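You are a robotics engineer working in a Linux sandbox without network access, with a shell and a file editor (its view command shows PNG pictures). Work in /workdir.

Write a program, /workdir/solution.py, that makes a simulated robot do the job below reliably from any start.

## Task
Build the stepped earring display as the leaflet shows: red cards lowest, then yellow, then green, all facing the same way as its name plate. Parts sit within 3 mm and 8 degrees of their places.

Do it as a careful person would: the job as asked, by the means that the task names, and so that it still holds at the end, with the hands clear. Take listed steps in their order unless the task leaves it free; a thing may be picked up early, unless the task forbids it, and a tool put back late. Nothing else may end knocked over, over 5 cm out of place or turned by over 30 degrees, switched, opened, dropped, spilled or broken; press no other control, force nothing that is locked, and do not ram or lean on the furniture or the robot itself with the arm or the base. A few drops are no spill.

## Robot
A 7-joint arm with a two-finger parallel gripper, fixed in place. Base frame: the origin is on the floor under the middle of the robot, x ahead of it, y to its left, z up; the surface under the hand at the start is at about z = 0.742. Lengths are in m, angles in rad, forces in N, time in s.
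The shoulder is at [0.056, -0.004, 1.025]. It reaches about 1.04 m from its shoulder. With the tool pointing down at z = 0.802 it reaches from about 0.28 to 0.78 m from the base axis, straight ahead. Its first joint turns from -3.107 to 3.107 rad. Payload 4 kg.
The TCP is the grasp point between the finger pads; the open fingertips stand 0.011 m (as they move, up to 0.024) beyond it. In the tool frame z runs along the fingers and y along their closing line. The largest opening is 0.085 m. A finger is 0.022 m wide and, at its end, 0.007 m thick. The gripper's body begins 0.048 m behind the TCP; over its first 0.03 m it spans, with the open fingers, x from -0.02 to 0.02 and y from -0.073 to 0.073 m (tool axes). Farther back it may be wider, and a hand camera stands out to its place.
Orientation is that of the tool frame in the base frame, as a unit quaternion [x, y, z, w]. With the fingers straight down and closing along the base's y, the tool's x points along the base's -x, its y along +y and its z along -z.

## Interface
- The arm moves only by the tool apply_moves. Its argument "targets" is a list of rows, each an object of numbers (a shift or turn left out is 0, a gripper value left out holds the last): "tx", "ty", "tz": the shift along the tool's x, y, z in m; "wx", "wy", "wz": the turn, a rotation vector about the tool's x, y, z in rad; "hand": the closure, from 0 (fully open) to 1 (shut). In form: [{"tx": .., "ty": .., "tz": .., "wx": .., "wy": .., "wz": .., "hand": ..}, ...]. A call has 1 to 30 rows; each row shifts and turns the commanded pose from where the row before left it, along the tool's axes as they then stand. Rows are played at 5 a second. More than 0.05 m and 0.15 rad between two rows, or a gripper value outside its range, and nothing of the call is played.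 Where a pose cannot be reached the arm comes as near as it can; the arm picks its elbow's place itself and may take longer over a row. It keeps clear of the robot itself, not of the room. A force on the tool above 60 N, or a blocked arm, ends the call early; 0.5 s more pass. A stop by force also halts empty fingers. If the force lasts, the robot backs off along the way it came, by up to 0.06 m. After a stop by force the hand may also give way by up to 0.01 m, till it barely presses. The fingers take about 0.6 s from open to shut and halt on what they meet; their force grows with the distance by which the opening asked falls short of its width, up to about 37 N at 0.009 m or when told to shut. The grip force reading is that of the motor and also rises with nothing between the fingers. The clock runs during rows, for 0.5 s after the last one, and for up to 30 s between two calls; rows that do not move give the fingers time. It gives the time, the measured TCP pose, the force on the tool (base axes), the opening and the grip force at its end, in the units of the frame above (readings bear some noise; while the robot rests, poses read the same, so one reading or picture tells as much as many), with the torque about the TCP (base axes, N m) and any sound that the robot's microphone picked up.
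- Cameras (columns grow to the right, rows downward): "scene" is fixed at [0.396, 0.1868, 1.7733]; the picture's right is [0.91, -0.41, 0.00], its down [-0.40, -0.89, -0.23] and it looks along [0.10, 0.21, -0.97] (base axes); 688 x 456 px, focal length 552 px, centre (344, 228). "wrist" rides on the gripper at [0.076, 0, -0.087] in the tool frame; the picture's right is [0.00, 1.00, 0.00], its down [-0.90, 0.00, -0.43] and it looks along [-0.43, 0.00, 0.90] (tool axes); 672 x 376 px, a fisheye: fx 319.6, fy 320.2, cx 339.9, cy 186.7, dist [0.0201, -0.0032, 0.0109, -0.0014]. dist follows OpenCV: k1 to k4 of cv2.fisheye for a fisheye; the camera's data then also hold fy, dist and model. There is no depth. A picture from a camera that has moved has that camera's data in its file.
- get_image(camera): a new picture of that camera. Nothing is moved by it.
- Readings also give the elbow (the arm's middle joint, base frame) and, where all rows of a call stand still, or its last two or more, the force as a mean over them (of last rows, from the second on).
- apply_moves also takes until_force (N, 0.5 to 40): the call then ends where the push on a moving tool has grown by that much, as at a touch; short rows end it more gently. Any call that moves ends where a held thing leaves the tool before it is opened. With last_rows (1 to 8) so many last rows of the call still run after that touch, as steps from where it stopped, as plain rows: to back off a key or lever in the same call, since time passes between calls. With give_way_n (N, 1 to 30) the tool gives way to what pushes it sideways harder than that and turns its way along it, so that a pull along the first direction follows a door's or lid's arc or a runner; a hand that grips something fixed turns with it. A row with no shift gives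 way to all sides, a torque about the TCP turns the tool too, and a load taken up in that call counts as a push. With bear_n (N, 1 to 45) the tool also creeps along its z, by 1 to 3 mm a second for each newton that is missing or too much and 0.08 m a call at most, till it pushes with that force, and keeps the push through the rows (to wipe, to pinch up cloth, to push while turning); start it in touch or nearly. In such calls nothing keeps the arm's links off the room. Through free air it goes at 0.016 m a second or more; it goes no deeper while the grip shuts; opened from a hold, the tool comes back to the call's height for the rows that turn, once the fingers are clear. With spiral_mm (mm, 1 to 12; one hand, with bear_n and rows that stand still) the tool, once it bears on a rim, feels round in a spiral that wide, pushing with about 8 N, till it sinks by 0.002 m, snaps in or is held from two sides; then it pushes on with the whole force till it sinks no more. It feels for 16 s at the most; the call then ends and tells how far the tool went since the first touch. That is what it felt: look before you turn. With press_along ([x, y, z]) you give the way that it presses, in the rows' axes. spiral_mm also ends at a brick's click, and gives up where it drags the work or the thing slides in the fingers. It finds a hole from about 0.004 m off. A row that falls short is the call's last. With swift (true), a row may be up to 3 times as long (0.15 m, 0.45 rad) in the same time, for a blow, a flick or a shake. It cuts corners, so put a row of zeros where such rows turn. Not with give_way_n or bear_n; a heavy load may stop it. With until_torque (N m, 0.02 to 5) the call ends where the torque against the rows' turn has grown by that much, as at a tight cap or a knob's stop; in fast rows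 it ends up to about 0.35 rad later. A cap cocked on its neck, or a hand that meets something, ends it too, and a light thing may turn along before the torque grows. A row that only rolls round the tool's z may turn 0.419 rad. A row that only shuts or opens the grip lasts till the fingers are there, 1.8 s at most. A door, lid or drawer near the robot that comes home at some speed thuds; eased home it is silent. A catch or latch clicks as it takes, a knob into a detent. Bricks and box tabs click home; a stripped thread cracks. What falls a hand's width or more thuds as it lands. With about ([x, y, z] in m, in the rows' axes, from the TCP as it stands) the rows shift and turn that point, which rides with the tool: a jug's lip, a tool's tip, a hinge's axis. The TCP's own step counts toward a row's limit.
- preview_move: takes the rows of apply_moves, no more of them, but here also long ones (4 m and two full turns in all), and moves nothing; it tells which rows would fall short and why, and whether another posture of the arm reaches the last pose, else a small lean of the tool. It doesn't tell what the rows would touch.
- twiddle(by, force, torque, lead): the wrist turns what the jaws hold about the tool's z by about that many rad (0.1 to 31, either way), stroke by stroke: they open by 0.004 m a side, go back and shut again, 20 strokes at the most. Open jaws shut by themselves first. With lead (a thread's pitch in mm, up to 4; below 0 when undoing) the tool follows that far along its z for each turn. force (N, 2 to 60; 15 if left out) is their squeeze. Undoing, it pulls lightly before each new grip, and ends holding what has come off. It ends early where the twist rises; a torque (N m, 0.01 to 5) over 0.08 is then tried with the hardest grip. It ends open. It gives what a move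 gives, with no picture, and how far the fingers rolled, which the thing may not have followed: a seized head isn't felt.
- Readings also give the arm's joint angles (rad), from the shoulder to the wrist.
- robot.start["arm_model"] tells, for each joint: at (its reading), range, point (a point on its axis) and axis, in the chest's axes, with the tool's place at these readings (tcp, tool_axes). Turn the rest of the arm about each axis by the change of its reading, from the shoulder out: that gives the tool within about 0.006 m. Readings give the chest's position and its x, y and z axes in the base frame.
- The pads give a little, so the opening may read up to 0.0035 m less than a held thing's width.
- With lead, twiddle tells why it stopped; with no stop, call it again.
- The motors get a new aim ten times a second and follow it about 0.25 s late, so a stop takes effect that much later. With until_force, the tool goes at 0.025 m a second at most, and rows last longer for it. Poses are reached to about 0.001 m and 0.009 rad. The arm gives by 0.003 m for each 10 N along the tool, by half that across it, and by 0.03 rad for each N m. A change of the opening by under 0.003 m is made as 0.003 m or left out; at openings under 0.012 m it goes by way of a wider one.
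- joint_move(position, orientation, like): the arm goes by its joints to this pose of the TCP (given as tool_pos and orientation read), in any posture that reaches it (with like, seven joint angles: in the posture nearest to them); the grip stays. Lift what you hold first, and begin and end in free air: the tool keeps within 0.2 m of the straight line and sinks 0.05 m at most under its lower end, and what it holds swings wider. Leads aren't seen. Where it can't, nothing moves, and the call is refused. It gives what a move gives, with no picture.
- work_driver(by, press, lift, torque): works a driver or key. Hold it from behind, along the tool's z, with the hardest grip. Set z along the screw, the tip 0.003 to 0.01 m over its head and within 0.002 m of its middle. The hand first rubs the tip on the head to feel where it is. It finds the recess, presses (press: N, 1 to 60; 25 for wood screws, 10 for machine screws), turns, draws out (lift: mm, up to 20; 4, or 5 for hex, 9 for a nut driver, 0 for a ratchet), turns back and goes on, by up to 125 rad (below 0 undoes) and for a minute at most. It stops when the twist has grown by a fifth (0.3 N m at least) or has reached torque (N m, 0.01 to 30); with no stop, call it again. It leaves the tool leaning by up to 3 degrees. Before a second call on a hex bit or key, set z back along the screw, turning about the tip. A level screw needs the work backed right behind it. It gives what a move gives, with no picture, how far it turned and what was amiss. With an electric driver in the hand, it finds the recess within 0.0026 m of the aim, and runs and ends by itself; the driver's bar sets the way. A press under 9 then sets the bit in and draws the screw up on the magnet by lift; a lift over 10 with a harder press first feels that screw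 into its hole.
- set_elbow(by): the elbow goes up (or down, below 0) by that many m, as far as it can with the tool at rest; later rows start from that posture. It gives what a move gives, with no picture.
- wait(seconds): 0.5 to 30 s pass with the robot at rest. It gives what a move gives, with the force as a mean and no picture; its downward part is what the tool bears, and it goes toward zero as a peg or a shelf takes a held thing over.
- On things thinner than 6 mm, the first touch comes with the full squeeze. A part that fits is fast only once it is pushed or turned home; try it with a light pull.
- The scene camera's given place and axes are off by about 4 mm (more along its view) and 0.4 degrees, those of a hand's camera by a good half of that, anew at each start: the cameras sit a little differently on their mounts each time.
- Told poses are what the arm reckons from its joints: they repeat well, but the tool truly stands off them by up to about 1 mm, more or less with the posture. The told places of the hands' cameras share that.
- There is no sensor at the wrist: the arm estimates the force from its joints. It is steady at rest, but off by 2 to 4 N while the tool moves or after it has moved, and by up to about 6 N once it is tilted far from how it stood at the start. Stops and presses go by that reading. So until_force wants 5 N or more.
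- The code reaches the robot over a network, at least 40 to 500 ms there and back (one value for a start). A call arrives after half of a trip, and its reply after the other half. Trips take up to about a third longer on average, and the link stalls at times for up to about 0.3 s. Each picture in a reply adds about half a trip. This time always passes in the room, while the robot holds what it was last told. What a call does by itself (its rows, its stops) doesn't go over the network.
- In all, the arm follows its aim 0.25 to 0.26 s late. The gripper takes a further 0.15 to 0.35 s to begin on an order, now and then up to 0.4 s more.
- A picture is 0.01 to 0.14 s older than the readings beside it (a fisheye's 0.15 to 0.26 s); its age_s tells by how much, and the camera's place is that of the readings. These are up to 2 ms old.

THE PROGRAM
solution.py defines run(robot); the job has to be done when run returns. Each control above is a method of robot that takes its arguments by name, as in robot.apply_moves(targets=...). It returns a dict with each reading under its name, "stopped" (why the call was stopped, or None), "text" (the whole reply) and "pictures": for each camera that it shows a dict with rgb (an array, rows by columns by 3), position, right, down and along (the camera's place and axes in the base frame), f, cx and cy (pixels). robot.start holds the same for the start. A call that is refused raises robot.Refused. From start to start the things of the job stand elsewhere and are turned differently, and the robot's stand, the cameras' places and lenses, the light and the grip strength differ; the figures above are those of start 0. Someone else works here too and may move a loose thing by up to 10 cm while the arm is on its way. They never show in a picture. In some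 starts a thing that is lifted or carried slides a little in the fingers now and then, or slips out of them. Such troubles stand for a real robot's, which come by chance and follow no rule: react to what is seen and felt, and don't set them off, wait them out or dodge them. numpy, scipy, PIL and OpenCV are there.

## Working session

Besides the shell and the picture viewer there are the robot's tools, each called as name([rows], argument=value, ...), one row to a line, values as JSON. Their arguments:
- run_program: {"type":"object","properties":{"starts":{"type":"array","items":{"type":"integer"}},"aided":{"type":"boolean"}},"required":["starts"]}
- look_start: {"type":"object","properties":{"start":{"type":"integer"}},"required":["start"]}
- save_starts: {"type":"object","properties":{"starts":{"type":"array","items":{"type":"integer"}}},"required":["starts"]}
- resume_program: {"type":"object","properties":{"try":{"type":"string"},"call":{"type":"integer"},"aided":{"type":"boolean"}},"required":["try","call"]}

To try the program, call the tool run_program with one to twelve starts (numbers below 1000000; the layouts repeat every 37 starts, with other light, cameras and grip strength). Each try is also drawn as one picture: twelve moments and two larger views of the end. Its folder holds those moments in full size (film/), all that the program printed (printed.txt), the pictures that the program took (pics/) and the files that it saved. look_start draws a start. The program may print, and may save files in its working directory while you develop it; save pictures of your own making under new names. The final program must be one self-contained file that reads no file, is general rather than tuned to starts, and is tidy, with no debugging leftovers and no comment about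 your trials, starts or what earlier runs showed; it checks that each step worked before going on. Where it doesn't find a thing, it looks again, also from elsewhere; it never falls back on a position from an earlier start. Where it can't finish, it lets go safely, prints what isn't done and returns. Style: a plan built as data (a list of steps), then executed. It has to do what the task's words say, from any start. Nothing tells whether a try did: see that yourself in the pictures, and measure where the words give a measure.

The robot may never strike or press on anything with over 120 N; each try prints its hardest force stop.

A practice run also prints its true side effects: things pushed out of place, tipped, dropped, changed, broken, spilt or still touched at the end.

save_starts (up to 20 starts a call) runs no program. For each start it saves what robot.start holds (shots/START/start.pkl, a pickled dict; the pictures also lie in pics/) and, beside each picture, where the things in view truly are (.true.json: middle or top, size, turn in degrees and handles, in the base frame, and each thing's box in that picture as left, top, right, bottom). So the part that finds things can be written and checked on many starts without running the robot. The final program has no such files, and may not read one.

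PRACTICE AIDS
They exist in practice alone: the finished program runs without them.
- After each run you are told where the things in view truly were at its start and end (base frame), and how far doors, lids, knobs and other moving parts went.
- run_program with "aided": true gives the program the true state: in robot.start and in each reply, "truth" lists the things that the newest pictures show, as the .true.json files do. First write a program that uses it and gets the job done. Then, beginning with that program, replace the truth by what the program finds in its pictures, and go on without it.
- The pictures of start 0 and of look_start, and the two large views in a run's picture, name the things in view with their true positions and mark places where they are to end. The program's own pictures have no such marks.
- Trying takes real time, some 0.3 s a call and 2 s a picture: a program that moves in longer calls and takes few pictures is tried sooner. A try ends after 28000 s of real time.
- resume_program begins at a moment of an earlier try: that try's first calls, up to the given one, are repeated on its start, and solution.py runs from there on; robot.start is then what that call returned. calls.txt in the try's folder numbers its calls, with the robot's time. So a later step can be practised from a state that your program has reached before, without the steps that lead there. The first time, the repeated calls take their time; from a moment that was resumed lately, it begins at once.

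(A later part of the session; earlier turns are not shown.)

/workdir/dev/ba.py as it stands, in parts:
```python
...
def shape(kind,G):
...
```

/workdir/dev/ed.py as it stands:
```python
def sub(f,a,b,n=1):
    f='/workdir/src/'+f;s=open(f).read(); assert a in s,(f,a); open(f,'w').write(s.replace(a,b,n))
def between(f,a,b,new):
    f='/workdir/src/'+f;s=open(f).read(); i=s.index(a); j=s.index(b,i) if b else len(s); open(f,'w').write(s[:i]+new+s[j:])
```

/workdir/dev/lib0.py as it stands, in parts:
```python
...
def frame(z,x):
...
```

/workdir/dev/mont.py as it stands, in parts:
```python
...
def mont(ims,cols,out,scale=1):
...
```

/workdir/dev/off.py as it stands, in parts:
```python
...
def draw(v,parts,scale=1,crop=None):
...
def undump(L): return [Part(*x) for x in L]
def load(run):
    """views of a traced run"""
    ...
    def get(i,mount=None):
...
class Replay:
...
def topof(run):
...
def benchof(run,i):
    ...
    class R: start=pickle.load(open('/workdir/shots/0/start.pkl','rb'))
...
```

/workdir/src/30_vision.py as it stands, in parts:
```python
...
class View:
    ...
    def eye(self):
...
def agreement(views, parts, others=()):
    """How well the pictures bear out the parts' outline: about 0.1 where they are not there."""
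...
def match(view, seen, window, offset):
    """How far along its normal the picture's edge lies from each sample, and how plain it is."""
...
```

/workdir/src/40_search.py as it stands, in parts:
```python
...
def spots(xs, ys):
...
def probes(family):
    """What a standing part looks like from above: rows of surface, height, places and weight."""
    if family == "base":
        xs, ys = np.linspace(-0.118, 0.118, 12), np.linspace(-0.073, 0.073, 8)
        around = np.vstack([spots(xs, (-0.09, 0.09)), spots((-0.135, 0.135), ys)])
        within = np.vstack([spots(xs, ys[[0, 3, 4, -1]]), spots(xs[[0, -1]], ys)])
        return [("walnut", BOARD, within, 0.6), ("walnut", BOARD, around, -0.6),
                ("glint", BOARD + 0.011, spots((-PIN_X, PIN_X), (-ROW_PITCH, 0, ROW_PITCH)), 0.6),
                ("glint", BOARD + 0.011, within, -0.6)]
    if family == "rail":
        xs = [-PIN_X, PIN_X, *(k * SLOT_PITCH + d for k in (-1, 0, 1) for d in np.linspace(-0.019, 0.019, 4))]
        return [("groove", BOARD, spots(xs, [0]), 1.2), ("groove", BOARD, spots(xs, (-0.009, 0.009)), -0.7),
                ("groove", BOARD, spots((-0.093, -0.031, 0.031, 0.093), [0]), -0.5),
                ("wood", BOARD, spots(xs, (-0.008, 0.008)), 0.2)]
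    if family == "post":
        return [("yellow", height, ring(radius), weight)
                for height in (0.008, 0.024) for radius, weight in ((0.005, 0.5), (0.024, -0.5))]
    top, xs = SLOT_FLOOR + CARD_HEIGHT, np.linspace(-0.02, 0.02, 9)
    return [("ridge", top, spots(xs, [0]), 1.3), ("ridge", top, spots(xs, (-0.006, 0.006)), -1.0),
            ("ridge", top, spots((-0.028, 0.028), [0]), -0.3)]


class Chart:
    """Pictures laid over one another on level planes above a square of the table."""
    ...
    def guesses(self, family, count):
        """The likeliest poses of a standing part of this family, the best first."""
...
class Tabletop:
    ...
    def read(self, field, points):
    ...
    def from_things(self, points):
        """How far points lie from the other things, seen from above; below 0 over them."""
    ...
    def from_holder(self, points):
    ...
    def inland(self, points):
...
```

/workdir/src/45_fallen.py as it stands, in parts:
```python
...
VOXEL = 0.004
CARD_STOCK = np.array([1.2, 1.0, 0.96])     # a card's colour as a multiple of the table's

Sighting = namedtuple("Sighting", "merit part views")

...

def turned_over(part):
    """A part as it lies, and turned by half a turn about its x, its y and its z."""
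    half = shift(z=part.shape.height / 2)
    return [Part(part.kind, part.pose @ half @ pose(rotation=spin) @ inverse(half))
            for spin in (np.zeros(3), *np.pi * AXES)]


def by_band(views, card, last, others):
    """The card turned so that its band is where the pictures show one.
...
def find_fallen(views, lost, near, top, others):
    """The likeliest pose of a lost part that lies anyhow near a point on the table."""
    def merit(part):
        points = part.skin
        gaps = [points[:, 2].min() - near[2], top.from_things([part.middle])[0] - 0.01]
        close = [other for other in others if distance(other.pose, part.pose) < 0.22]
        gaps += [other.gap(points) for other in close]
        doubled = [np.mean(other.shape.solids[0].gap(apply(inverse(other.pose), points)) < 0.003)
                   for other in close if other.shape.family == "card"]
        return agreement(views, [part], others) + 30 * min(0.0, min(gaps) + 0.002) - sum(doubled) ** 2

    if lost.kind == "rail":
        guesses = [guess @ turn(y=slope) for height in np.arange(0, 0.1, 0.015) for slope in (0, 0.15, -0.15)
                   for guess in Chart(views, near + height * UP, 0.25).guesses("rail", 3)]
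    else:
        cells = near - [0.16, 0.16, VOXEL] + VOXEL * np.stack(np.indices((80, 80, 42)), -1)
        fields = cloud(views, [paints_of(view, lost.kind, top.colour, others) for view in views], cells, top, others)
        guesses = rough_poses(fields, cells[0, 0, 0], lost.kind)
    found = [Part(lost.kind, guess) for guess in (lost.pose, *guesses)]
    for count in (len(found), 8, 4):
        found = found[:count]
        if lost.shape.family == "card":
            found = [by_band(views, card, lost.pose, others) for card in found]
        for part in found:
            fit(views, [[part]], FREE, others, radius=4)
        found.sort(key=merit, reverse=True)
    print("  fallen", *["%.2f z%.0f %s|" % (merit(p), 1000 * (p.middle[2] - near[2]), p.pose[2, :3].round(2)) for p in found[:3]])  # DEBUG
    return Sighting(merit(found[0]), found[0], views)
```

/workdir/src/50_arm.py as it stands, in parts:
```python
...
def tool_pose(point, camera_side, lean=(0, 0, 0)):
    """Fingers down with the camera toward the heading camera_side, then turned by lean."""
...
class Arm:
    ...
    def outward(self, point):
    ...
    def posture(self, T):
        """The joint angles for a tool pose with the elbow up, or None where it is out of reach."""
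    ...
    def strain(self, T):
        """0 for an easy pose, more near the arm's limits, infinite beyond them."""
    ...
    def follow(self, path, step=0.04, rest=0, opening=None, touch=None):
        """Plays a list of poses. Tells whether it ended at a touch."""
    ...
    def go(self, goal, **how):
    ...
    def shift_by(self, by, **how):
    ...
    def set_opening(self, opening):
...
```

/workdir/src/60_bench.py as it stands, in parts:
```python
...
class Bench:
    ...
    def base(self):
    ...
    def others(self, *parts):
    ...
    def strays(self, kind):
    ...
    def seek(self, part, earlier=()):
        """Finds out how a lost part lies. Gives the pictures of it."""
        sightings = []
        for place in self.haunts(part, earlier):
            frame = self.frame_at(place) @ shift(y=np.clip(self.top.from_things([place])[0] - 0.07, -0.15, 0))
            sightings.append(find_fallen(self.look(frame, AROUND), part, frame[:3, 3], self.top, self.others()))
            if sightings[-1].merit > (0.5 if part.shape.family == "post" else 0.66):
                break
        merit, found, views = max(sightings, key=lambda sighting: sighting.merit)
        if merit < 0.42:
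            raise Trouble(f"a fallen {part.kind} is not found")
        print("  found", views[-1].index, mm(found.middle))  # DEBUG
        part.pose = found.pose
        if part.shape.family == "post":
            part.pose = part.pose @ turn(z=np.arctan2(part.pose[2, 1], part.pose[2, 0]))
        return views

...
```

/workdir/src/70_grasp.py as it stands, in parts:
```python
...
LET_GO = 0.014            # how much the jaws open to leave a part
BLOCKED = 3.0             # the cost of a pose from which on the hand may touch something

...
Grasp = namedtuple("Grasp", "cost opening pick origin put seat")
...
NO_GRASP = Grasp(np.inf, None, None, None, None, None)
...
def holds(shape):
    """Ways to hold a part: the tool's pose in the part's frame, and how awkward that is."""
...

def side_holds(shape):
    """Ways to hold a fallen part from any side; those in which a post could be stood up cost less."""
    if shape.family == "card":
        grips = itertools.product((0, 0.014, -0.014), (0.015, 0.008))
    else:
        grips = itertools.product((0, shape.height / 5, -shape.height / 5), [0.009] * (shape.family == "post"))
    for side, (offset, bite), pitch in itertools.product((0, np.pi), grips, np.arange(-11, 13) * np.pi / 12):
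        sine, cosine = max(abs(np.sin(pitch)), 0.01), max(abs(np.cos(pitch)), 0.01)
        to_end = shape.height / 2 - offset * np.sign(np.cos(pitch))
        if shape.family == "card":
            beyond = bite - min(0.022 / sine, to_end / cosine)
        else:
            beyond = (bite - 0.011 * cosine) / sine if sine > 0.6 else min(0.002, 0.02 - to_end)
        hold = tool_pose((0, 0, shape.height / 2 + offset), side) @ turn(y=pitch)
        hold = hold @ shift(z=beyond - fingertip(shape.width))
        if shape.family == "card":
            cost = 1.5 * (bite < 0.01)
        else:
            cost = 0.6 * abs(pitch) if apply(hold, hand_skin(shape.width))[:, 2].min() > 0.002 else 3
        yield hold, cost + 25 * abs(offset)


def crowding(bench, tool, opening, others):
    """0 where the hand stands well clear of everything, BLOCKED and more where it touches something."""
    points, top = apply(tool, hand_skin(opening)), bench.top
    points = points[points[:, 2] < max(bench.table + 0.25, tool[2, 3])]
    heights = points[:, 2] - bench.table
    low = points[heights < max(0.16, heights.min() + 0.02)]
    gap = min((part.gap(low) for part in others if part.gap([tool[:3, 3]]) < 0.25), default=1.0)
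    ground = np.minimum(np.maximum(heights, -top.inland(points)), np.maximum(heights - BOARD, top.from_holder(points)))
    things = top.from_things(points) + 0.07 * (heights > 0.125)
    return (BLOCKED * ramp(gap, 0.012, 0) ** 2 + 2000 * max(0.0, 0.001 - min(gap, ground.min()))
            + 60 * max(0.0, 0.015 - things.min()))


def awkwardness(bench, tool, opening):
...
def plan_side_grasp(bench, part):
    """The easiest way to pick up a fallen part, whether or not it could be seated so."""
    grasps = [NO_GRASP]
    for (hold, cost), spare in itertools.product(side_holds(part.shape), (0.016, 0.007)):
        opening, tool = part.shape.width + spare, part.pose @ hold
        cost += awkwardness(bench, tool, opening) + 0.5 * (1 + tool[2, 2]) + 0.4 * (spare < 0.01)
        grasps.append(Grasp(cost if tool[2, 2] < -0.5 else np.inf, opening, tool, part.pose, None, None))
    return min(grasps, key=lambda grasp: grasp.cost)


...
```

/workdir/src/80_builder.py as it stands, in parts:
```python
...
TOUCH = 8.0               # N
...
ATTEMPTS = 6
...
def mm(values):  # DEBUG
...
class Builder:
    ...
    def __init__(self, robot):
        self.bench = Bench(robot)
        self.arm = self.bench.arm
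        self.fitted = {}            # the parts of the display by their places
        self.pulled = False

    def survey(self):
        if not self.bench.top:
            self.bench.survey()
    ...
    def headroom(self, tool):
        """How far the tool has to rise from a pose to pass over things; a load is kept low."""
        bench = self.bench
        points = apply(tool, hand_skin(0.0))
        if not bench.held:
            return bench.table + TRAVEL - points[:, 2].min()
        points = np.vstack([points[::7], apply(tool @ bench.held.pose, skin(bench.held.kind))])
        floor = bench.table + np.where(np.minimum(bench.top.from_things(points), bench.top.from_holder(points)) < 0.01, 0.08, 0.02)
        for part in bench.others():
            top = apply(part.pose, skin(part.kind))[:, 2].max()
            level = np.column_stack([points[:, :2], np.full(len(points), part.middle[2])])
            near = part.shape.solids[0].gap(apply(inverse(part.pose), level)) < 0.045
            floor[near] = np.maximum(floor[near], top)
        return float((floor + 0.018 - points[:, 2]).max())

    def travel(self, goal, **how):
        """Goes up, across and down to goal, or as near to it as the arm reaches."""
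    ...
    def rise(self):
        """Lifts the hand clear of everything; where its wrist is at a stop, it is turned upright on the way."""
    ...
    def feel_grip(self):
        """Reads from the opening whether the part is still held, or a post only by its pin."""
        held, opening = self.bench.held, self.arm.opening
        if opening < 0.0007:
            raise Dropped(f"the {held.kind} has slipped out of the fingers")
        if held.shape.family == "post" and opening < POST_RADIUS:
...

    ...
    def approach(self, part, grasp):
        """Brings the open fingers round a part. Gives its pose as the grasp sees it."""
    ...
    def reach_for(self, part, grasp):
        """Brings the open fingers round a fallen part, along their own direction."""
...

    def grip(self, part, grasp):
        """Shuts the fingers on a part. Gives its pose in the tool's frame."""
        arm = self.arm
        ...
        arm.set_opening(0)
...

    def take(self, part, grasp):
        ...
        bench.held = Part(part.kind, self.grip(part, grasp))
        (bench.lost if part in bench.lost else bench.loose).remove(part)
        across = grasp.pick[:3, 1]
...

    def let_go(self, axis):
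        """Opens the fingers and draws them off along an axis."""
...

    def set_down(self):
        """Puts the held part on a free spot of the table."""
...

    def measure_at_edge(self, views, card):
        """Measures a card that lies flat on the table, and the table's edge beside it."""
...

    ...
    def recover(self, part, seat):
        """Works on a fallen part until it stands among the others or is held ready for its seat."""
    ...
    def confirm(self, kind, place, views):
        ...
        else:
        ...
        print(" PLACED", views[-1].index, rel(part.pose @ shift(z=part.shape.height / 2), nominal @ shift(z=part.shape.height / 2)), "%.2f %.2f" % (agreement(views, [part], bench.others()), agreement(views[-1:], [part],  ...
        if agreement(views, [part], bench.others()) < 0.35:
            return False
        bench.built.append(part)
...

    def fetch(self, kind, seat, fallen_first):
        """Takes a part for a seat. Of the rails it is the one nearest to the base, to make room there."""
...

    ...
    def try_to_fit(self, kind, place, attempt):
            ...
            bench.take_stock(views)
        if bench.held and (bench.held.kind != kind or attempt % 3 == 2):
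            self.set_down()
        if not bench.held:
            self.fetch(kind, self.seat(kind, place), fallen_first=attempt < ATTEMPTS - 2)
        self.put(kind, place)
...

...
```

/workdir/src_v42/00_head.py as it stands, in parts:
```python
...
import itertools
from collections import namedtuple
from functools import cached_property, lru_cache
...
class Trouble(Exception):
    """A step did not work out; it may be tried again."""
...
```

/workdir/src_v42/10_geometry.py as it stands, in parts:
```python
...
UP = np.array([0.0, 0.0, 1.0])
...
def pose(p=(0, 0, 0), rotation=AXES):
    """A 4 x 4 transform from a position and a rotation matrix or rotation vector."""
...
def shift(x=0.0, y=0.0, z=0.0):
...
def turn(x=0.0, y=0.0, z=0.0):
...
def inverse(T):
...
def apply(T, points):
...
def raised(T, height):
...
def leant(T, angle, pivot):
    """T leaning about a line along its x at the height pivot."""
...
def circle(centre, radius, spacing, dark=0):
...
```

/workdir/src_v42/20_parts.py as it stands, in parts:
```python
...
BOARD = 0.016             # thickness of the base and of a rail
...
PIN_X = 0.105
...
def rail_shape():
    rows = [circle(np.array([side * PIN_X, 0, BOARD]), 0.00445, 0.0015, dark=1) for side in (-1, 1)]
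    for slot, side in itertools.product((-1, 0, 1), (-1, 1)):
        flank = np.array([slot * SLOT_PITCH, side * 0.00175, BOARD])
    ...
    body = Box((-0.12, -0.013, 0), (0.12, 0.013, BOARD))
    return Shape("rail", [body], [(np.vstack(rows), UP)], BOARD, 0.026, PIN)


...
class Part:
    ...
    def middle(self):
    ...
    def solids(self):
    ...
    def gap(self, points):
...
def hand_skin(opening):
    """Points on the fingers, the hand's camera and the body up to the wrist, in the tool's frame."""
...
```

View /workdir/pics/m1.png

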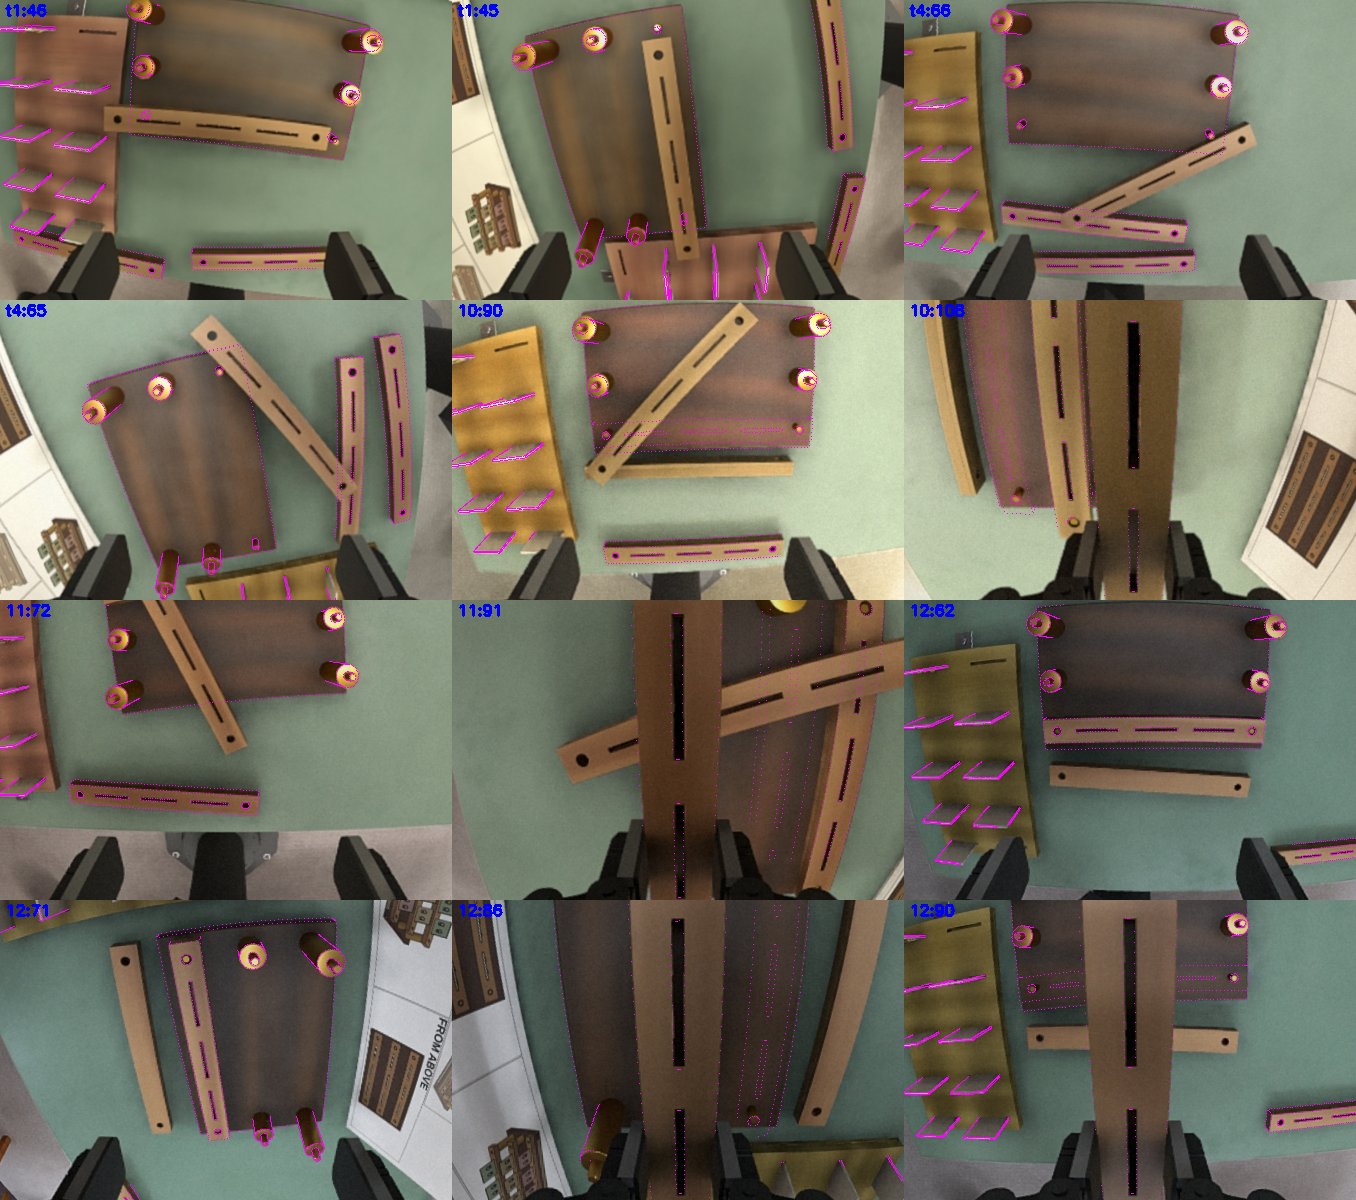

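```bash
cd /workdir && cp -r src src_v47 && python - <<'E'
import glob,re,collections,numpy as np
D=collections.defaultdict(list)
for f in sorted(glob.glob('runs/04[3-7]*/out.txt')+glob.glob('runs/018*/out.txt')):
    cur=None;prev=''
    for l in open(f):
        m=re.match(r'(tall post|short post|rail|\w+ card) \[',l)
        if m: cur=m.group(1).split()[-1]
        if l.startswith(' PLACED'): D[cur,prev.startswith('  down')].append(float(l.split()[-2]))
        prev=l
for k,v in sorted(D.items(),key=str):
    v=sorted(v);print(k,len(v),v[:12] if k[1] else v[-12:])
E
```

```text
('card', False) 146 [0.83, 0.83, 0.84, 0.84, 0.84, 0.85, 0.85, 0.85, 0.85, 0.86, 0.86, 0.87]
('card', True) 207 [0.57, 0.62, 0.69, 0.7, 0.7, 0.71, 0.71, 0.71, 0.71, 0.71, 0.72, 0.72]
('post', False) 17 [-0.14, -0.12, -0.08, -0.07, -0.06, -0.04, -0.02, -0.02, -0.02, 0.0, -0.0, 0.01]
('post', True) 172 [0.48, 0.5, 0.5, 0.51, 0.53, 0.54, 0.54, 0.54, 0.54, 0.55, 0.55, 0.55]
('rail', False) 30 [0.13, 0.13, 0.14, 0.14, 0.15, 0.16, 0.18, 0.19, 0.23, 0.35, 0.35, 0.85]
('rail', True) 123 [0.84, 0.85, 0.85, 0.85, 0.86, 0.86, 0.86, 0.87, 0.87, 0.87, 0.87, 0.88]
```

```bash
cd /workdir && python - <<'E'
exec(open('dev/ed.py').read())
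sub('20_parts.py','''    rows = [circle(np.array([side * PIN_X, 0, BOARD]), 0.00445, 0.0015, dark=1) for side in (-1, 1)]
''','''    below, rows = ([circle(np.array([side * PIN_X, 0, z]), 0.00445, 0.0015, dark=1) for side in (-1, 1)]
                   for z in (0, BOARD))
''')
sub('20_parts.py','[(np.vstack(rows), UP)], BOARD, 0.026','[(np.vstack(rows), UP), (np.vstack(below), -UP)], BOARD, 0.026')
sub('40_search.py','''    if family == "post":
        return [("yellow"''','''    if family == "overturned rail":
        xs = np.linspace(-0.115, 0.115, 16)
        around = np.vstack([spots(xs, (-0.024, 0.024)), spots((-0.132, 0.132), (-0.004, 0, 0.004))])
        return [(surface, BOARD, places, sign * weight) for surface, sign in (("wood", 1), ("walnut", -1))
                for places, weight in ((spots(xs, (-0.004, 0.004)), 1), (around, -1))]
    if family == "post":
        return [("yellow"''')
F='45_fallen.py'
sub(F,'''def turned_over(part):''','''def rail_poses(views, near):
    """Poses in which a rail may lie, on the table or on other parts, level or sloping."""
    for height in np.arange(0, 0.1, 0.015):
        chart = Chart(views, near + height * UP, 0.25)
        yield from (guess @ turn(y=slope) for guess in chart.guesses("rail", 3) for slope in (0, 0.15, -0.15))
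        yield from (leant(guess, np.pi, BOARD / 2) for guess in chart.guesses("overturned rail", 5))


def turned_over(part):''')
between(F,'''        guesses = [guess @ turn(y=slope) for height''','''    else:
        cells''','''        guesses = rail_poses(views, near)
''')
sub(F,'''        points = part.skin
        gaps =''','''        points = np.vstack([part.skin, part.middle])
        gaps =''')
sub(F,'''            found = [by_band(views, card, lost.pose, others) for card in found]
''','''            found = [by_band(views, card, lost.pose, others) for card in found]
        if lost.kind == "rail" and count <= 8:
            found = [Part("rail", rail.pose @ roll) for rail in found for roll in RAIL_ROLLS]
''')
sub(F,'''Sighting = namedtuple''','''RAIL_ROLLS = [leant(np.eye(4), quarters * np.pi / 2, BOARD / 2) for quarters in range(4)]

Sighting = namedtuple''')
sub(F,'''of the table's

RAIL''','''of the table's
RAIL''')
E
cat > dev/t13.py <<'E'
exec(open('/workdir/dev/off.py').read())
ims=[]
for a in sys.argv[1:]:
    r,i,*rest=a.split(':');log,get=load(r);e=log[int(i)];others=undump(e['built'])+undump(e['loose'])
    if rest:
        idx=range(int(i)-7,int(i)+1);kind='rail';near=np.array([*map(float,rest[0].split(',')),e['table']]);lp=pose(near+.05*UP)
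    else: idx,kind,lp,near=e['seek']
    V=[get(k) for k in idx];t=time.process_time()
    s=find_fallen(V,Part(kind,lp),near,topof(r),others);print(a,mm(s.part.middle),'%.1fs'%(time.process_time()-t))
    ims.append(draw(V[2],[s.part],1,(110,0,562,300)))
mont(ims,3,'pics/m1.png')
E
python dev/t13.py 047_start12:71 047_start10:94:.57,.25 047_start10:69:.6,.28 047_start1:50:.45,.4 047_start4:70:.32,.42 047_start11:88 047_start11:67 047_start10:99 047_start0:71 047_start2:65 047_start9:61
```

```text
  fallen 0.91 z9 [ 0.  0. -1.]| 0.91 z9 [ 0.  0. -1.]| 0.91 z9 [ 0.  0. -1.]|
047_start12:71 [406.2 317.3 752.5] 25.1s
  fallen 0.73 z14 [-0.   -1.    0.02]| 0.73 z14 [-0.   -1.    0.02]| 0.72 z14 [-0.    1.   -0.02]|
047_start10:94:.57,.25 [568.5 251.3 752.6] 37.3s
  fallen 0.83 z14 [-0.  1. -0.]| 0.83 z14 [-0.  1. -0.]| 0.83 z14 [-0.  1. -0.]|
047_start10:69:.6,.28 [568.8 251.3 752.3] 33.8s
  fallen 0.88 z33 [ 0.07  0.02 -1.  ]| 0.88 z33 [ 0.07  0.02 -1.  ]| 0.88 z33 [ 0.07  0.02 -1.  ]|
047_start1:50:.45,.4 [451.4 406.7 765.2] 38.4s
  fallen 0.88 z25 [-0.   -0.01  1.  ]| 0.88 z25 [-0.   -0.01  1.  ]| 0.88 z25 [-0.   -0.01  1.  ]|
047_start4:70:.32,.42 [363.  363.2 756.9] 36.2s
  fallen 0.89 z33 [ 0.12 -0.06  0.99]| 0.89 z33 [ 0.12 -0.06  0.99]| 0.89 z33 [ 0.12 -0.06  0.99]|
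047_start11:88 [509.4 438.7 775. ] 24.4s
  fallen 0.92 z25 [-0.   -0.01  1.  ]| 0.92 z25 [-0.   -0.01  1.  ]| 0.92 z25 [-0.   -0.01  1.  ]|
047_start11:67 [460.7 389.  767.1] 24.3s
  fallen 0.74 z30 [0.04 0.03 1.  ]| 0.74 z30 [0.04 0.03 1.  ]| 0.74 z30 [0.04 0.03 1.  ]|
047_start10:99 [633.3 310.3 769.1] 26.3s
  fallen 0.93 z38 [ 0.1  -0.04  0.99]| 0.93 z38 [ 0.1  -0.04  0.99]| 0.93 z38 [ 0.1  -0.04  0.99]|
047_start0:71 [465.4 352.6 779.5] 25.7s
  fallen 0.92 z39 [0.25 0.08 0.97]| 0.92 z39 [0.25 0.09 0.97]| 0.92 z39 [0.25 0.09 0.97]|
047_start2:65 [465.3 386.2 782.5] 26.3s
  fallen 0.91 z29 [ 0.16 -0.12  0.98]| 0.91 z29 [ 0.16 -0.12  0.98]| 0.91 z29 [ 0.16 -0.12  0.98]|
047_start9:61 [441.3 268.5 775.4] 26.4s
```

```bash
cd /workdir && python - <<'E'
exec(open('dev/ed.py').read())
F='45_fallen.py'
sub(F,'''        return agreement(views, [part], others) + 30 * min(0.0, min(gaps) + 0.002) - sum(doubled) ** 2
''','''        upright = 0.04 * part.pose[2, 2] * (part.kind == "rail")
        return agreement(views, [part], others) + upright + 30 * min(0.0, min(gaps) + 0.002) - sum(doubled) ** 2
''')
F='60_bench.py'
sub(F,'''        sightings = []
        for place in self.haunts''','''        likely, certain = {"post": (0.42, 0.5), "card": (0.42, 0.66), "rail": (0.65, 0.72)}[part.shape.family]
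        sightings = []
        for place in self.haunts''')
sub(F,'(0.5 if part.shape.family == "post" else 0.66)','certain')
sub(F,'if merit < 0.42:','if merit < likely:')
F='70_grasp.py'
sub(F,'''def side_holds(shape):
    """Ways to hold a fallen part from any side; those in which a post could be stood up cost less."""
    if shape.family == "card":
        grips = itertools.product((0, 0.014, -0.014), (0.015, 0.008))
    else:
        grips = itertools.product((0, shape.height / 5, -shape.height / 5), [0.009] * (shape.family == "post"))
''','''def slanting_holds(shape):
    """Ways to hold a rail, whichever face is up, in which it can be stood on its end."""
    for roll, side, (hold, cost) in itertools.product(RAIL_ROLLS, (0, np.pi), holds(shape)):
        if hold[2, 0] > 0.5:
            yield roll @ turn(z=side) @ hold, cost / 2 - 2 * hold[2, 0]


def side_holds(shape):
    """Ways to hold a fallen card or post from any side; those in which a post could be stood up cost less."""
    if shape.family == "card":
        grips = itertools.product((0, 0.014, -0.014), (0.015, 0.008))
    else:
        grips = itertools.product((0, shape.height / 5, -shape.height / 5), [0.009])
''')
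sub(F,'''def crowding(bench''','''def width_between(part, tool):
    """How wide a part is between the jaws."""
    return float(np.ptp(part.skin @ tool[:3, 1]))


def crowding(bench''')
between(F,'''    grasps = [NO_GRASP]
''',None,'''    grasps, ways = [NO_GRASP], slanting_holds if part.kind == "rail" else side_holds
    for (hold, cost), spare in itertools.product(ways(part.shape), (0.016, 0.007)):
        tool = part.pose @ hold
        if tool[2, 2] < -0.5:
            opening = width_between(part, tool) + spare
            cost += awkwardness(bench, tool, opening) + 0.5 * (1 + tool[2, 2]) + 0.4 * (spare < 0.01)
            grasps.append(Grasp(cost, opening, tool, part.pose, None, None))
    return min(grasps, key=lambda grasp: grasp.cost)


def room(bench, points):
    """How much bare table there is round the places under some points."""
    top, places = bench.top, np.column_stack([points[:, :2], np.full(len(points), bench.table)])
    gaps = [part.solids[0].gap(apply(inverse(part.pose), places)) for part in bench.others()]
    return np.min([top.from_things(places), top.from_holder(places), top.inland(places) - 0.02, *gaps], axis=0)


def free_spots(bench, count):
    """The roomiest places on the table within easy reach, the best first."""
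    top, arm = bench.top, bench.arm
    places = top.grid[::20, ::20][top.top[::20, ::20]]
    way, reach = (np.linalg.norm(places - point, axis=1) for point in (arm.tool[:3, 3], arm.shoulder))
    return places[np.argsort(0.05 * way + 0.1 * abs(reach - 0.6) - np.minimum(room(bench, places), 0.08))[:count]]


def resting(held, spot, tool):
    """The tool's pose, turned like tool, in which the held part rests on a spot."""
    tool = pose(spot, tool[:3, :3])
    return raised(tool, spot[2] - apply(tool, held.skin)[:, 2].min())


def plan_set_down(bench):
    """A tool pose that has the held part on a free spot.

    A post is stood up where the hand allows; else it is laid across the robot's line of sight,
    where it can be taken at a slant. A card is left to sink on its back.
    """
    def cost(rank, tool):
        lengthwise = abs((tool @ held.pose)[:3, 2] @ bench.arm.outward(tool[:3, 3]))
        cramped = 200 * max(0.0, 0.03 - room(bench, apply(tool, held.skin)).min())
        return BLOCKED * rank + 2 * lengthwise + cramped + awkwardness(bench, tool, held.shape.width + LET_GO)

    held, is_rail = bench.held, bench.held.kind == "rail"
    if held.shape.family == "card":
        face_up = turn(x=0.7 * np.sign(held.pose[1, 1]))
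        stances = [[tool_pose((0, 0, 0), angle) @ face_up for angle in HEADINGS]]
    else:
        stances = [[turn(z=angle) @ inverse(held.pose) for angle in HEADINGS],
                   [tool_pose((0, 0, 0), angle) for angle in HEADINGS if not is_rail]]
    options = [(rank + 0.02 * order, resting(held, spot, tool))
               for order, spot in enumerate(free_spots(bench, 20 if is_rail else 8))
               for rank, tools in enumerate(stances) for tool in tools]
    return min(options, key=lambda option: cost(*option))[1]


def plan_quarter_turn(bench):
    """Tool poses that go a quarter round the held rail, toward its slots, while it stands on its end."""
    held = bench.held
    on_end = turn(y=np.pi / 2 * np.sign(held.pose[2, 0])) @ inverse(held.pose)
    toward_slots = np.cross(-on_end[:3, 2], (on_end @ held.pose)[:3, 2])[2]
    options = []
    for order, spot in enumerate(free_spots(bench, 20)):
        start = resting(held, spot, on_end)
        axis = pose(apply(start, held.middle))
        tools = [axis @ turn(z=angle) @ inverse(axis) @ start for angle in HEADINGS]
        costs = np.array([awkwardness(bench, tool, ROUND_RAIL) for tool in tools]) + 0.05 * order
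        for first, way in itertools.product(range(len(tools)), (1, -1)):
            quarter = (first + way * np.arange(len(tools) // 4 + 1)) % len(tools)
            if way * toward_slots > -0.3:
                options.append((costs[quarter].max(), [tools[i] for i in quarter]))
    cost, path = min(options, key=lambda option: option[0])
    if cost > 2 * BLOCKED:
        raise Trouble("there is no room to turn the rail over")
    return path


''')
sub(F,'''BLOCKED = 3.0 ''','''ROUND_RAIL = 0.05         # the opening with which they go round a standing rail
HEADINGS = np.arange(12) * np.pi / 6
BLOCKED = 3.0 ''')
F='80_builder.py'
sub(F,'''        if opening < 0.0007:
''','''        if not 0.0007 < opening < held.shape.width + 0.008:
''')
between(F,'''    def grip(self, part, grasp):''','''        (bench.lost if part''','''    def shut_on(self, part):
        """Shuts the fingers, which draws the part to their middle. Gives it in the tool's frame."""
        arm, width = self.arm, width_between(part, self.arm.aim)
        arm.set_opening(0)
        print("  shut", mm(arm.opening), mm(width), arm.reading["ft_force"])  # DEBUG
        if abs(arm.opening - width) > min(0.004, 0.7 * width):
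            self.let_go(-arm.tool[:3, 2])
            raise Trouble(f"the fingers have missed the {part.kind}")
        held = Part(part.kind, inverse(pose(arm.tool[:3, 3], arm.aim[:3, :3])) @ part.pose)
        return Part(part.kind, shift(y=-held.middle[1]) @ held.pose)

    def grip(self, part, grasp):
        origin = self.reach_for(part, grasp) if part in self.bench.lost else self.approach(part, grasp)
        return self.shut_on(Part(part.kind, origin))

    def take(self, part, grasp):
        bench, arm = self.bench, self.arm
        bench.held, self.held_for_seat = self.grip(part, grasp), grasp.put is not None
''')
E
grep -n "aim" src/50_arm.py
```

```text
13:        self.aim = self.tool
102:            self.aim = self.tool
109:        rows, at = [], self.aim
128:            self.aim = self.tool
130:        self.aim = moved(at, miss / 2, twist * (np.linalg.norm(twist) > 0.012))
137:        self.follow([self.within_reach(T) for T in self.arc(self.aim, goal)], rest=2)
140:        return self.go(moved(self.aim, by), **how)
149:        self.aim = self.tool
155:        self.aim = self.tool
```

```bash
cd /workdir && python - <<'E'
exec(open('dev/ed.py').read())
F='80_builder.py'
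between(F,'''    def shut_on(self, part):''','''    def take(''','''    def shut_on(self, part, planned):
        """Shuts the fingers, which draws a part to their middle. Gives it in the tool's frame."""
        arm, width = self.arm, width_between(part, planned)
        arm.set_opening(0)
        print("  shut", mm(arm.opening), mm(width), arm.reading["ft_force"])  # DEBUG
        if abs(arm.opening - width) > min(0.004, 0.7 * width):
            self.let_go(-arm.tool[:3, 2])
            raise Trouble(f"the fingers have missed the {part.kind}")
        held = Part(part.kind, pose((inverse(arm.tool) @ part.pose)[:3, 3], (inverse(planned) @ part.pose)[:3, :3]))
        return Part(part.kind, shift(y=-held.middle[1]) @ held.pose)

    def grip(self, part, grasp):
        origin = self.reach_for(part, grasp) if part in self.bench.lost else self.approach(part, grasp)
        return self.shut_on(Part(part.kind, origin), origin @ inverse(grasp.origin) @ grasp.pick)

''')
between(F,'''    def set_down(self):''','''    def measure_at_edge''','''    def touch_down(self, tool):
        """Carries the held part to about a pose and lowers it there until it rests on the table."""
        self.travel(raised(tool, 0.06))
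        if not self.arm.go(raised(tool, 0.015), step=0.004, touch=TOUCH):
            self.arm.go(raised(tool, -0.008), step=0.002, touch=5.0)
        print("  touched", mm(self.arm.tool[2, 3] - tool[2, 3]))  # DEBUG

    def quarter_turn(self):
        """Stands the held rail on its end and takes it anew, a quarter round toward its slots."""
        bench, arm = self.bench, self.arm
        path = plan_quarter_turn(bench)
        print("  quarter", mm(path[0][:3, 3]), "%.1f %.1f" % (arm.roll(path[0]), arm.roll(path[-1])))  # DEBUG
        self.touch_down(path[0])
        rail = Part("rail", path[0] @ bench.held.pose)
        arm.set_opening(ROUND_RAIL)
        arm.follow(path[1:], rest=2)
        bench.held = self.shut_on(rail, path[-1])
        arm.shift_by(0.02 * UP, step=0.005)

    def set_down(self):
        """Puts the held part on a free spot of the table, a rail with its slots up."""
        self.feel_grip()
        while self.bench.held.kind == "rail" and self.bench.held.pose[2, 2] > -0.5:
            self.quarter_turn()
        tool = plan_set_down(self.bench)
        print("  set down", mm(tool[:3, 3]), tool[2, :3], (tool @ self.bench.held.pose)[2, :3])  # DEBUG
        self.touch_down(tool)
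        self.let_go(-tool[:3, 2])
        self.rise()

''')
sub(F,'''        self.pulled = False
''','''        self.pulled = False
        self.held_for_seat = False  # whether the held part was taken in a way in which it can be seated
        self.hopeless = Counter()   # how often it has not worked to pick up a fallen part, by kind
''')
sub('00_head.py','import namedtuple','import Counter, namedtuple')
sub(F,'''        if agreement(views, [part], bench.others()) < 0.35:
            return False''','''        if agreement(views, [part], bench.others()) < {"post": 0.35, "card": 0.42, "rail": 0.68}[part.shape.family]:
            return False''')
between(F,'''    def fetch(self''','''        if not bench.held:
            plans''','''    def fetch(self, kind, seat):
        """Takes a part for a seat: a fallen one first, and of the rails the nearest, to make room at the base."""
        bench = self.bench
        if bench.strays(kind) and (self.hopeless[kind] < 3 or not any(part.kind == kind for part in bench.loose)):
            self.hopeless[kind] += 1
            self.recover(bench.strays(kind)[-1], seat)
            self.hopeless[kind] = 0
''')
sub(F,''', fallen_first=attempt < ATTEMPTS - 2)''',')')
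sub(F,'''(bench.held.kind != kind or attempt % 3 == 2)''','''(bench.held.kind != kind or not self.held_for_seat or attempt % 3 == 2)''')
E
cat > dev/t14.py <<'E'
exec(open('/workdir/dev/off.py').read())
for r in sys.argv[1:]:
    log,get=load(r);i=[k for k,e in enumerate(log) if len(e['built'])==5][0]
    B,e,get=benchof(r,i);b=B.bench;rail=min([p for p in b.loose if p.kind=='rail'],key=lambda p:b.base.gap([p.middle]));b.loose.remove(rail)
    for q in (1,2):
        t=time.process_time()
        p=Part('rail',raised(rail.pose@RAIL_ROLLS[q],.005*(q%2)));g=plan_side_grasp(b,p);b.held=Part('rail',inverse(g.pick)@p.pose)
        print(r,q,'cost %.1f op %.0f pitch %.2f off %.0f'%(g.cost,1000*g.opening,g.pick[2,0],1000*(inverse(p.pose)@g.pick)[0,3]),end=' ')
        while b.held.pose[2,2]>-.5:
            P=plan_quarter_turn(b);R=Part('rail',P[0]@b.held.pose)
            fine=[pose(R.middle)@turn(z=a)@pose(-R.middle)@P[0] for a in np.linspace(0,3.14,19)]
            print('| roll %.1f>%.1f c %.1f gap %.0f'%(B.arm.roll(P[0]),B.arm.roll(P[-1]),max(awkwardness(b,T,.05) for T in P),1000*min(R.gap(apply(T,hand_skin(.05))) for T in fine)),end=' ')
            b.held=Part('rail',inverse(P[-1])@R.pose)
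        T=plan_set_down(b);print('down room %.0f awk %.1f  %.0fs'%(1000*room(b,apply(T,b.held.skin)).min(),awkwardness(b,T,.04),time.process_time()-t))
E
python dev/t14.py 047_start{0,1,2,4,9,10,11,12} 046_start{154,156,166,170}
```

```text
047_start0 1 cost -0.4 op 32 pitch 0.56 off -9 Traceback (most recent call last):
  File "/workdir/dev/t14.py", line 10, in <module>
    P=plan_quarter_turn(b);R=Part('rail',P[0]@b.held.pose)
  File "/workdir/src/70_grasp.py", line 185, in plan_quarter_turn
    tools = [axis @ turn(z=angle) @ inverse(axis) @ start for angle in HEADINGS]
                                                                       ^^^^^^^^
TypeError: 'int' object is not iterable
```

```bash
cd /workdir && sed -i 's/HEADINGS/COMPASS/g' src/70_grasp.py && cat src/*.py | grep -oE "^(def |class )?[A-Za-z_]+( =|\(|:)" | sed -E 's/^(def |class )//; s/( =|\(|:)$//' | sort | uniq -d; python dev/t14.py 047_start{0,1,2,4,9,10,11,12} 046_start{154,156,166,170}
```

```text
047_start0 1 cost -0.4 op 32 pitch 0.56 off -9 Traceback (most recent call last):
  File "/workdir/dev/t14.py", line 10, in <module>
    P=plan_quarter_turn(b);R=Part('rail',P[0]@b.held.pose)
  File "/workdir/src/70_grasp.py", line 193, in plan_quarter_turn
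    raise Trouble("there is no room to turn the rail over")
Trouble: there is no room to turn the rail over
```

```bash
cd /workdir && python - <<'E'
exec(open('/workdir/dev/off.py').read())
r='047_start0';log,get=load(r);i=[k for k,e in enumerate(log) if len(e['built'])==5][0]
B,e,get=benchof(r,i);b=B.bench;rail=min([p for p in b.loose if p.kind=='rail'],key=lambda p:b.base.gap([p.middle]));b.loose.remove(rail)
p=Part('rail',rail.pose@RAIL_ROLLS[2]);g=plan_side_grasp(b,p);held=b.held=Part('rail',inverse(g.pick)@p.pose)
on_end = turn(y=np.pi / 2 * np.sign(held.pose[2, 0])) @ inverse(held.pose);print(on_end)
for rad in (.4,.5,.6,.7):
  spot=np.array([*(B.arm.shoulder[:2]+rad*np.array([.95,.3])),b.table]);start=resting(held,spot,on_end);axis = pose(apply(start, held.middle));print(rad)
  for a in COMPASS[:7]:
    T=axis@turn(z=a-B.arm.roll(start))@inverse(axis)@start
    print('%.1f'%B.arm.roll(T),B.arm.posture(T),'%.1f'%B.arm.strain(T))
print([round(np.linalg.norm((s-B.arm.shoulder)[:2]),2) for s in free_spots(b,20)])
print(pickle.load(open('shots/0/start.pkl','rb'))['arm_model']['range'])
E
```

```text
[[-0.56 -0.    0.83 -0.01]
 [-0.    1.    0.    0.  ]
 [-0.83 -0.   -0.56  0.01]
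 [ 0.    0.    0.    1.  ]]
0.4
0.0 [0.3  1.26 0.   0.66 0.01 2.19 0.01] inf
0.5 [0.5  1.18 0.   0.84 0.3  2.04 0.33] inf
1.0 [0.7  1.03 0.   1.22 0.53 1.73 0.5 ] 0.8
1.5 [0.88 0.85 0.   1.67 0.79 1.37 0.52] 0.0
2.1 [1.   0.7  0.   2.14 1.22 1.05 0.34] 0.0
2.6 None inf
-3.1 None inf
0.5
0.0 None inf
0.5 None inf
1.0 [0.65 1.27 0.   0.65 0.62 1.98 0.73] 3.3
1.5 [0.79 0.99 0.   1.32 0.83 1.48 0.72] 0.0
2.1 [0.86 0.79 0.   1.86 1.24 1.06 0.57] 0.0
2.6 [0.75 0.67 0.   2.32 2.08 0.89 0.17] 0.8
-3.1 None inf
0.6
0.0 None inf
0.5 None inf
1.0 None inf
1.5 [0.72 1.19 0.   0.82 0.86 1.63 0.98] 0.0
2.1 [0.76 0.9  0.   1.54 1.2  1.08 0.82] 0.0
2.6 [0.64 0.74 0.   2.02 2.   0.76 0.43] 0.6
-3.1 [ 0.29  0.69  0.    2.22 -3.12  0.73 -0.01] inf
0.7
0.0 None inf
0.5 None inf
1.0 None inf
1.5 None inf
2.1 [0.69 1.07 0.   1.12 1.12 1.14 1.1 ] 0.0
2.6 [0.58 0.85 0.   1.68 1.82 0.65 0.74] 0.2
-3.1 [ 0.29  0.78  0.    1.88 -3.12  0.49 -0.01] inf
[np.float64(0.55), np.float64(0.54), np.float64(0.56), np.float64(0.59), np.float64(0.59), np.float64(0.61), np.float64(0.62), np.float64(0.63), np.float64(0.62), np.float64(0.51), np.float64(0.58), np.float64(0.64), np.float64(0.63), np.float64(0.58), np.float64(0.57), np.float64(0.66), np.float64(0.67), np.float64(0.68), np.float64(0.67), np.float64(0.52)]
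[[-3.05433, 3.05433], [-2.19911, 2.19911], [-3.05433, 3.05433], [0.03491, 2.53073], [-3.05433, 3.05433], [-2.04204, 2.04204], [-3.05433, 3.05433]]
```

```bash
cd /workdir && python - <<'E'
exec(open('dev/ed.py').read())
F='70_grasp.py'
sub(F,'''        if hold[2, 0] > 0.5:
            yield roll @ turn(z=side) @ hold, cost / 2 - 2 * hold[2, 0]''','''        if -0.6 < hold[2, 0] < -0.2:
            yield roll @ turn(z=side) @ hold, cost / 2 + 2 * hold[2, 0]''')
E
python dev/t14.py 047_start{0,1,2,4,9,10,11,12} 046_start{154,156,166,170}
```

```text
047_start0 1 cost -0.4 op 32 pitch -0.46 off -7 Traceback (most recent call last):
  File "/workdir/dev/t14.py", line 10, in <module>
    P=plan_quarter_turn(b);R=Part('rail',P[0]@b.held.pose)
  File "/workdir/src/70_grasp.py", line 193, in plan_quarter_turn
    raise Trouble("there is no room to turn the rail over")
Trouble: there is no room to turn the rail over
```

```bash
cd /workdir && python - <<'E'
exec(open('/workdir/dev/off.py').read())
r='047_start0';log,get=load(r);i=[k for k,e in enumerate(log) if len(e['built'])==5][0]
B,e,get=benchof(r,i);b=B.bench;rail=min([p for p in b.loose if p.kind=='rail'],key=lambda p:b.base.gap([p.middle]));b.loose.remove(rail)
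p=Part('rail',rail.pose@RAIL_ROLLS[2]);g=plan_side_grasp(b,p);held=b.held=Part('rail',inverse(g.pick)@p.pose)
on_end = turn(y=np.pi / 2 * np.sign(held.pose[2, 0])) @ inverse(held.pose);print(on_end)
for rad in (.5,.6,.7):
  spot=np.array([*(B.arm.shoulder[:2]+rad*np.array([.95,.3])),b.table]);start=resting(held,spot,on_end);axis = pose(apply(start, held.middle));print(rad)
  for a in COMPASS[:7]-1.57:
    T=axis@turn(z=a-B.arm.roll(start))@inverse(axis)@start
    print('%.1f'%B.arm.roll(T),B.arm.posture(T),'%.1f %.1f'%(B.arm.strain(T),crowding(b,T,.05,b.others())))
E
```

```text
[[-0.46  0.   -0.89  0.01]
 [ 0.    1.    0.    0.  ]
 [ 0.89 -0.   -0.46  0.01]
 [ 0.    0.    0.    1.  ]]
0.5
-1.6 [ 0.87  1.01  0.    1.41  0.85  1.54 -2.55] 0.5 0.0
-1.1 [ 0.98  0.84  0.    1.95  1.26  1.17 -2.76] 0.9 0.0
-0.6 [ 0.92  0.78  0.    2.45  2.04  1.13 -3.22] inf 0.0
-0.0 None inf 0.0
0.5 [-0.27  0.78  0.    2.47 -2.09  1.14  3.24] inf 0.0
1.1 [-0.34  0.83  0.    1.98 -1.29  1.16  2.78] 1.0 0.0
1.6 [-0.24  1.    0.    1.43 -0.86  1.52  2.55] 0.5 0.0
0.6
-1.6 [ 0.79  1.18  0.    0.97  0.91  1.66 -2.31] 0.1 0.0
-1.1 [ 0.86  0.92  0.    1.66  1.28  1.18 -2.53] 0.5 0.0
-0.6 [ 0.76  0.79  0.    2.17  2.08  1.   -2.96] inf 0.0
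-0.0 [ 0.33  0.77  0.    2.41  3.12  1.13 -3.14] inf 0.0
0.5 [-0.11  0.79  0.    2.19 -2.12  1.    2.98] inf 0.0
1.1 [-0.22  0.92  0.    1.68 -1.3   1.17  2.54] 0.5 0.0
1.6 [-0.16  1.17  0.    1.01 -0.92  1.64  2.31] 0.0 0.0
0.7
-1.6 None inf 0.0
-1.1 [ 0.77  1.05  0.    1.29  1.25  1.2  -2.27] 0.0 0.0
-0.5 [ 0.66  0.86  0.    1.86  2.02  0.86 -2.72] 1.5 0.0
-0.0 [ 0.32  0.8   0.    2.09  3.12  0.84 -3.14] inf 0.0
0.5 [-0.02  0.86  0.    1.88 -2.06  0.85  2.73] 1.6 0.0
1.1 [-0.14  1.05  0.    1.32 -1.27  1.18  2.28] 0.0 0.0
1.6 None inf 0.0
```

```bash
cd /workdir && python - <<'E'
exec(open('/workdir/dev/off.py').read())
r='047_start0';B,e,get=benchof(r,40);b=B.bench
for pitch in (.36,.48,.6,.72):
 for rad in (.4,.45,.5,.55,.6,.65,.7):
  p=np.array([B.arm.shoulder[0]+rad,B.arm.shoulder[1],b.table+.125])
  print(pitch,rad,''.join('%5.1f'%B.arm.strain(tool_pose(p,a)@turn(y=pitch-np.pi/2)) for a in np.arange(2,13)*np.pi/12))
E
```

```text
0.36 0.4   inf  inf  2.0  0.3  0.0  0.0  0.0  0.0  inf  inf  inf
0.36 0.45   inf  inf  3.1  1.0  0.0  0.0  0.0  0.0  inf  inf  inf
0.36 0.5   inf  inf  inf  1.8  0.0  0.0  0.0  0.0  0.9  inf  inf
0.36 0.55   inf  inf  inf  2.8  0.1  0.0  0.0  0.1  0.9  inf  inf
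0.36 0.6   inf  inf  inf  inf  0.7  0.0  0.0  0.1  0.9  inf  inf
0.36 0.65   inf  inf  inf  inf  1.6  0.0  0.0  0.0  0.9  inf  inf
0.36 0.7   inf  inf  inf  inf  inf  0.0  0.0  0.0  0.9  inf  inf
0.48 0.4   inf  2.6  1.0  0.0  0.0  0.0  0.0  0.0  inf  inf  inf
0.48 0.45   inf  inf  2.0  0.1  0.0  0.0  0.0  0.0  inf  inf  inf
0.48 0.5   inf  inf  3.3  0.9  0.0  0.0  0.0  0.0  0.9  inf  inf
0.48 0.55   inf  inf  inf  1.9  0.0  0.0  0.0  0.0  0.9  inf  inf
0.48 0.6   inf  inf  inf  3.8  0.0  0.0  0.0  0.0  0.8  inf  inf
0.48 0.65   inf  inf  inf  inf  0.9  0.0  0.0  0.0  0.8  inf  inf
0.48 0.7   inf  inf  inf  inf  inf  0.0  0.0  0.0  0.6  inf  inf
0.6 0.4   2.6  1.4  0.0  0.0  0.0  0.0  0.0  0.0  inf  inf  inf
0.6 0.45   inf  2.7  0.9  0.0  0.0  0.0  0.0  0.0  0.8  inf  inf
0.6 0.5   inf  inf  2.1  0.0  0.0  0.0  0.0  0.0  0.8  inf  inf
0.6 0.55   inf  inf  inf  0.9  0.0  0.0  0.0  0.0  0.8  inf  inf
0.6 0.6   inf  inf  inf  2.3  0.0  0.0  0.0  0.0  0.7  inf  inf
0.6 0.65   inf  inf  inf  inf  0.1  0.0  0.0  0.0  0.5  inf  inf
0.6 0.7   inf  inf  inf  inf  inf  0.0  0.0  0.0  0.3  inf  inf
0.72 0.4   1.3  0.2  0.0  0.0  0.0  0.0  0.0  0.0  inf  inf  inf
0.72 0.45   2.8  1.4  0.0  0.0  0.0  0.0  0.0  0.0  0.7  inf  inf
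0.72 0.5   inf  3.0  1.0  0.0  0.0  0.0  0.0  0.0  0.6  inf  inf
0.72 0.55   inf  inf  2.5  0.0  0.0  0.0  0.0  0.0  0.5  inf  inf
0.72 0.6   inf  inf  inf  1.3  0.0  0.0  0.0  0.0  0.3  inf  inf
0.72 0.65   inf  inf  inf  inf  0.0  0.0  0.0  0.0  0.2  inf  inf
0.72 0.7   inf  inf  inf  inf  inf  0.0  0.0  0.0  0.2  1.9  inf
```

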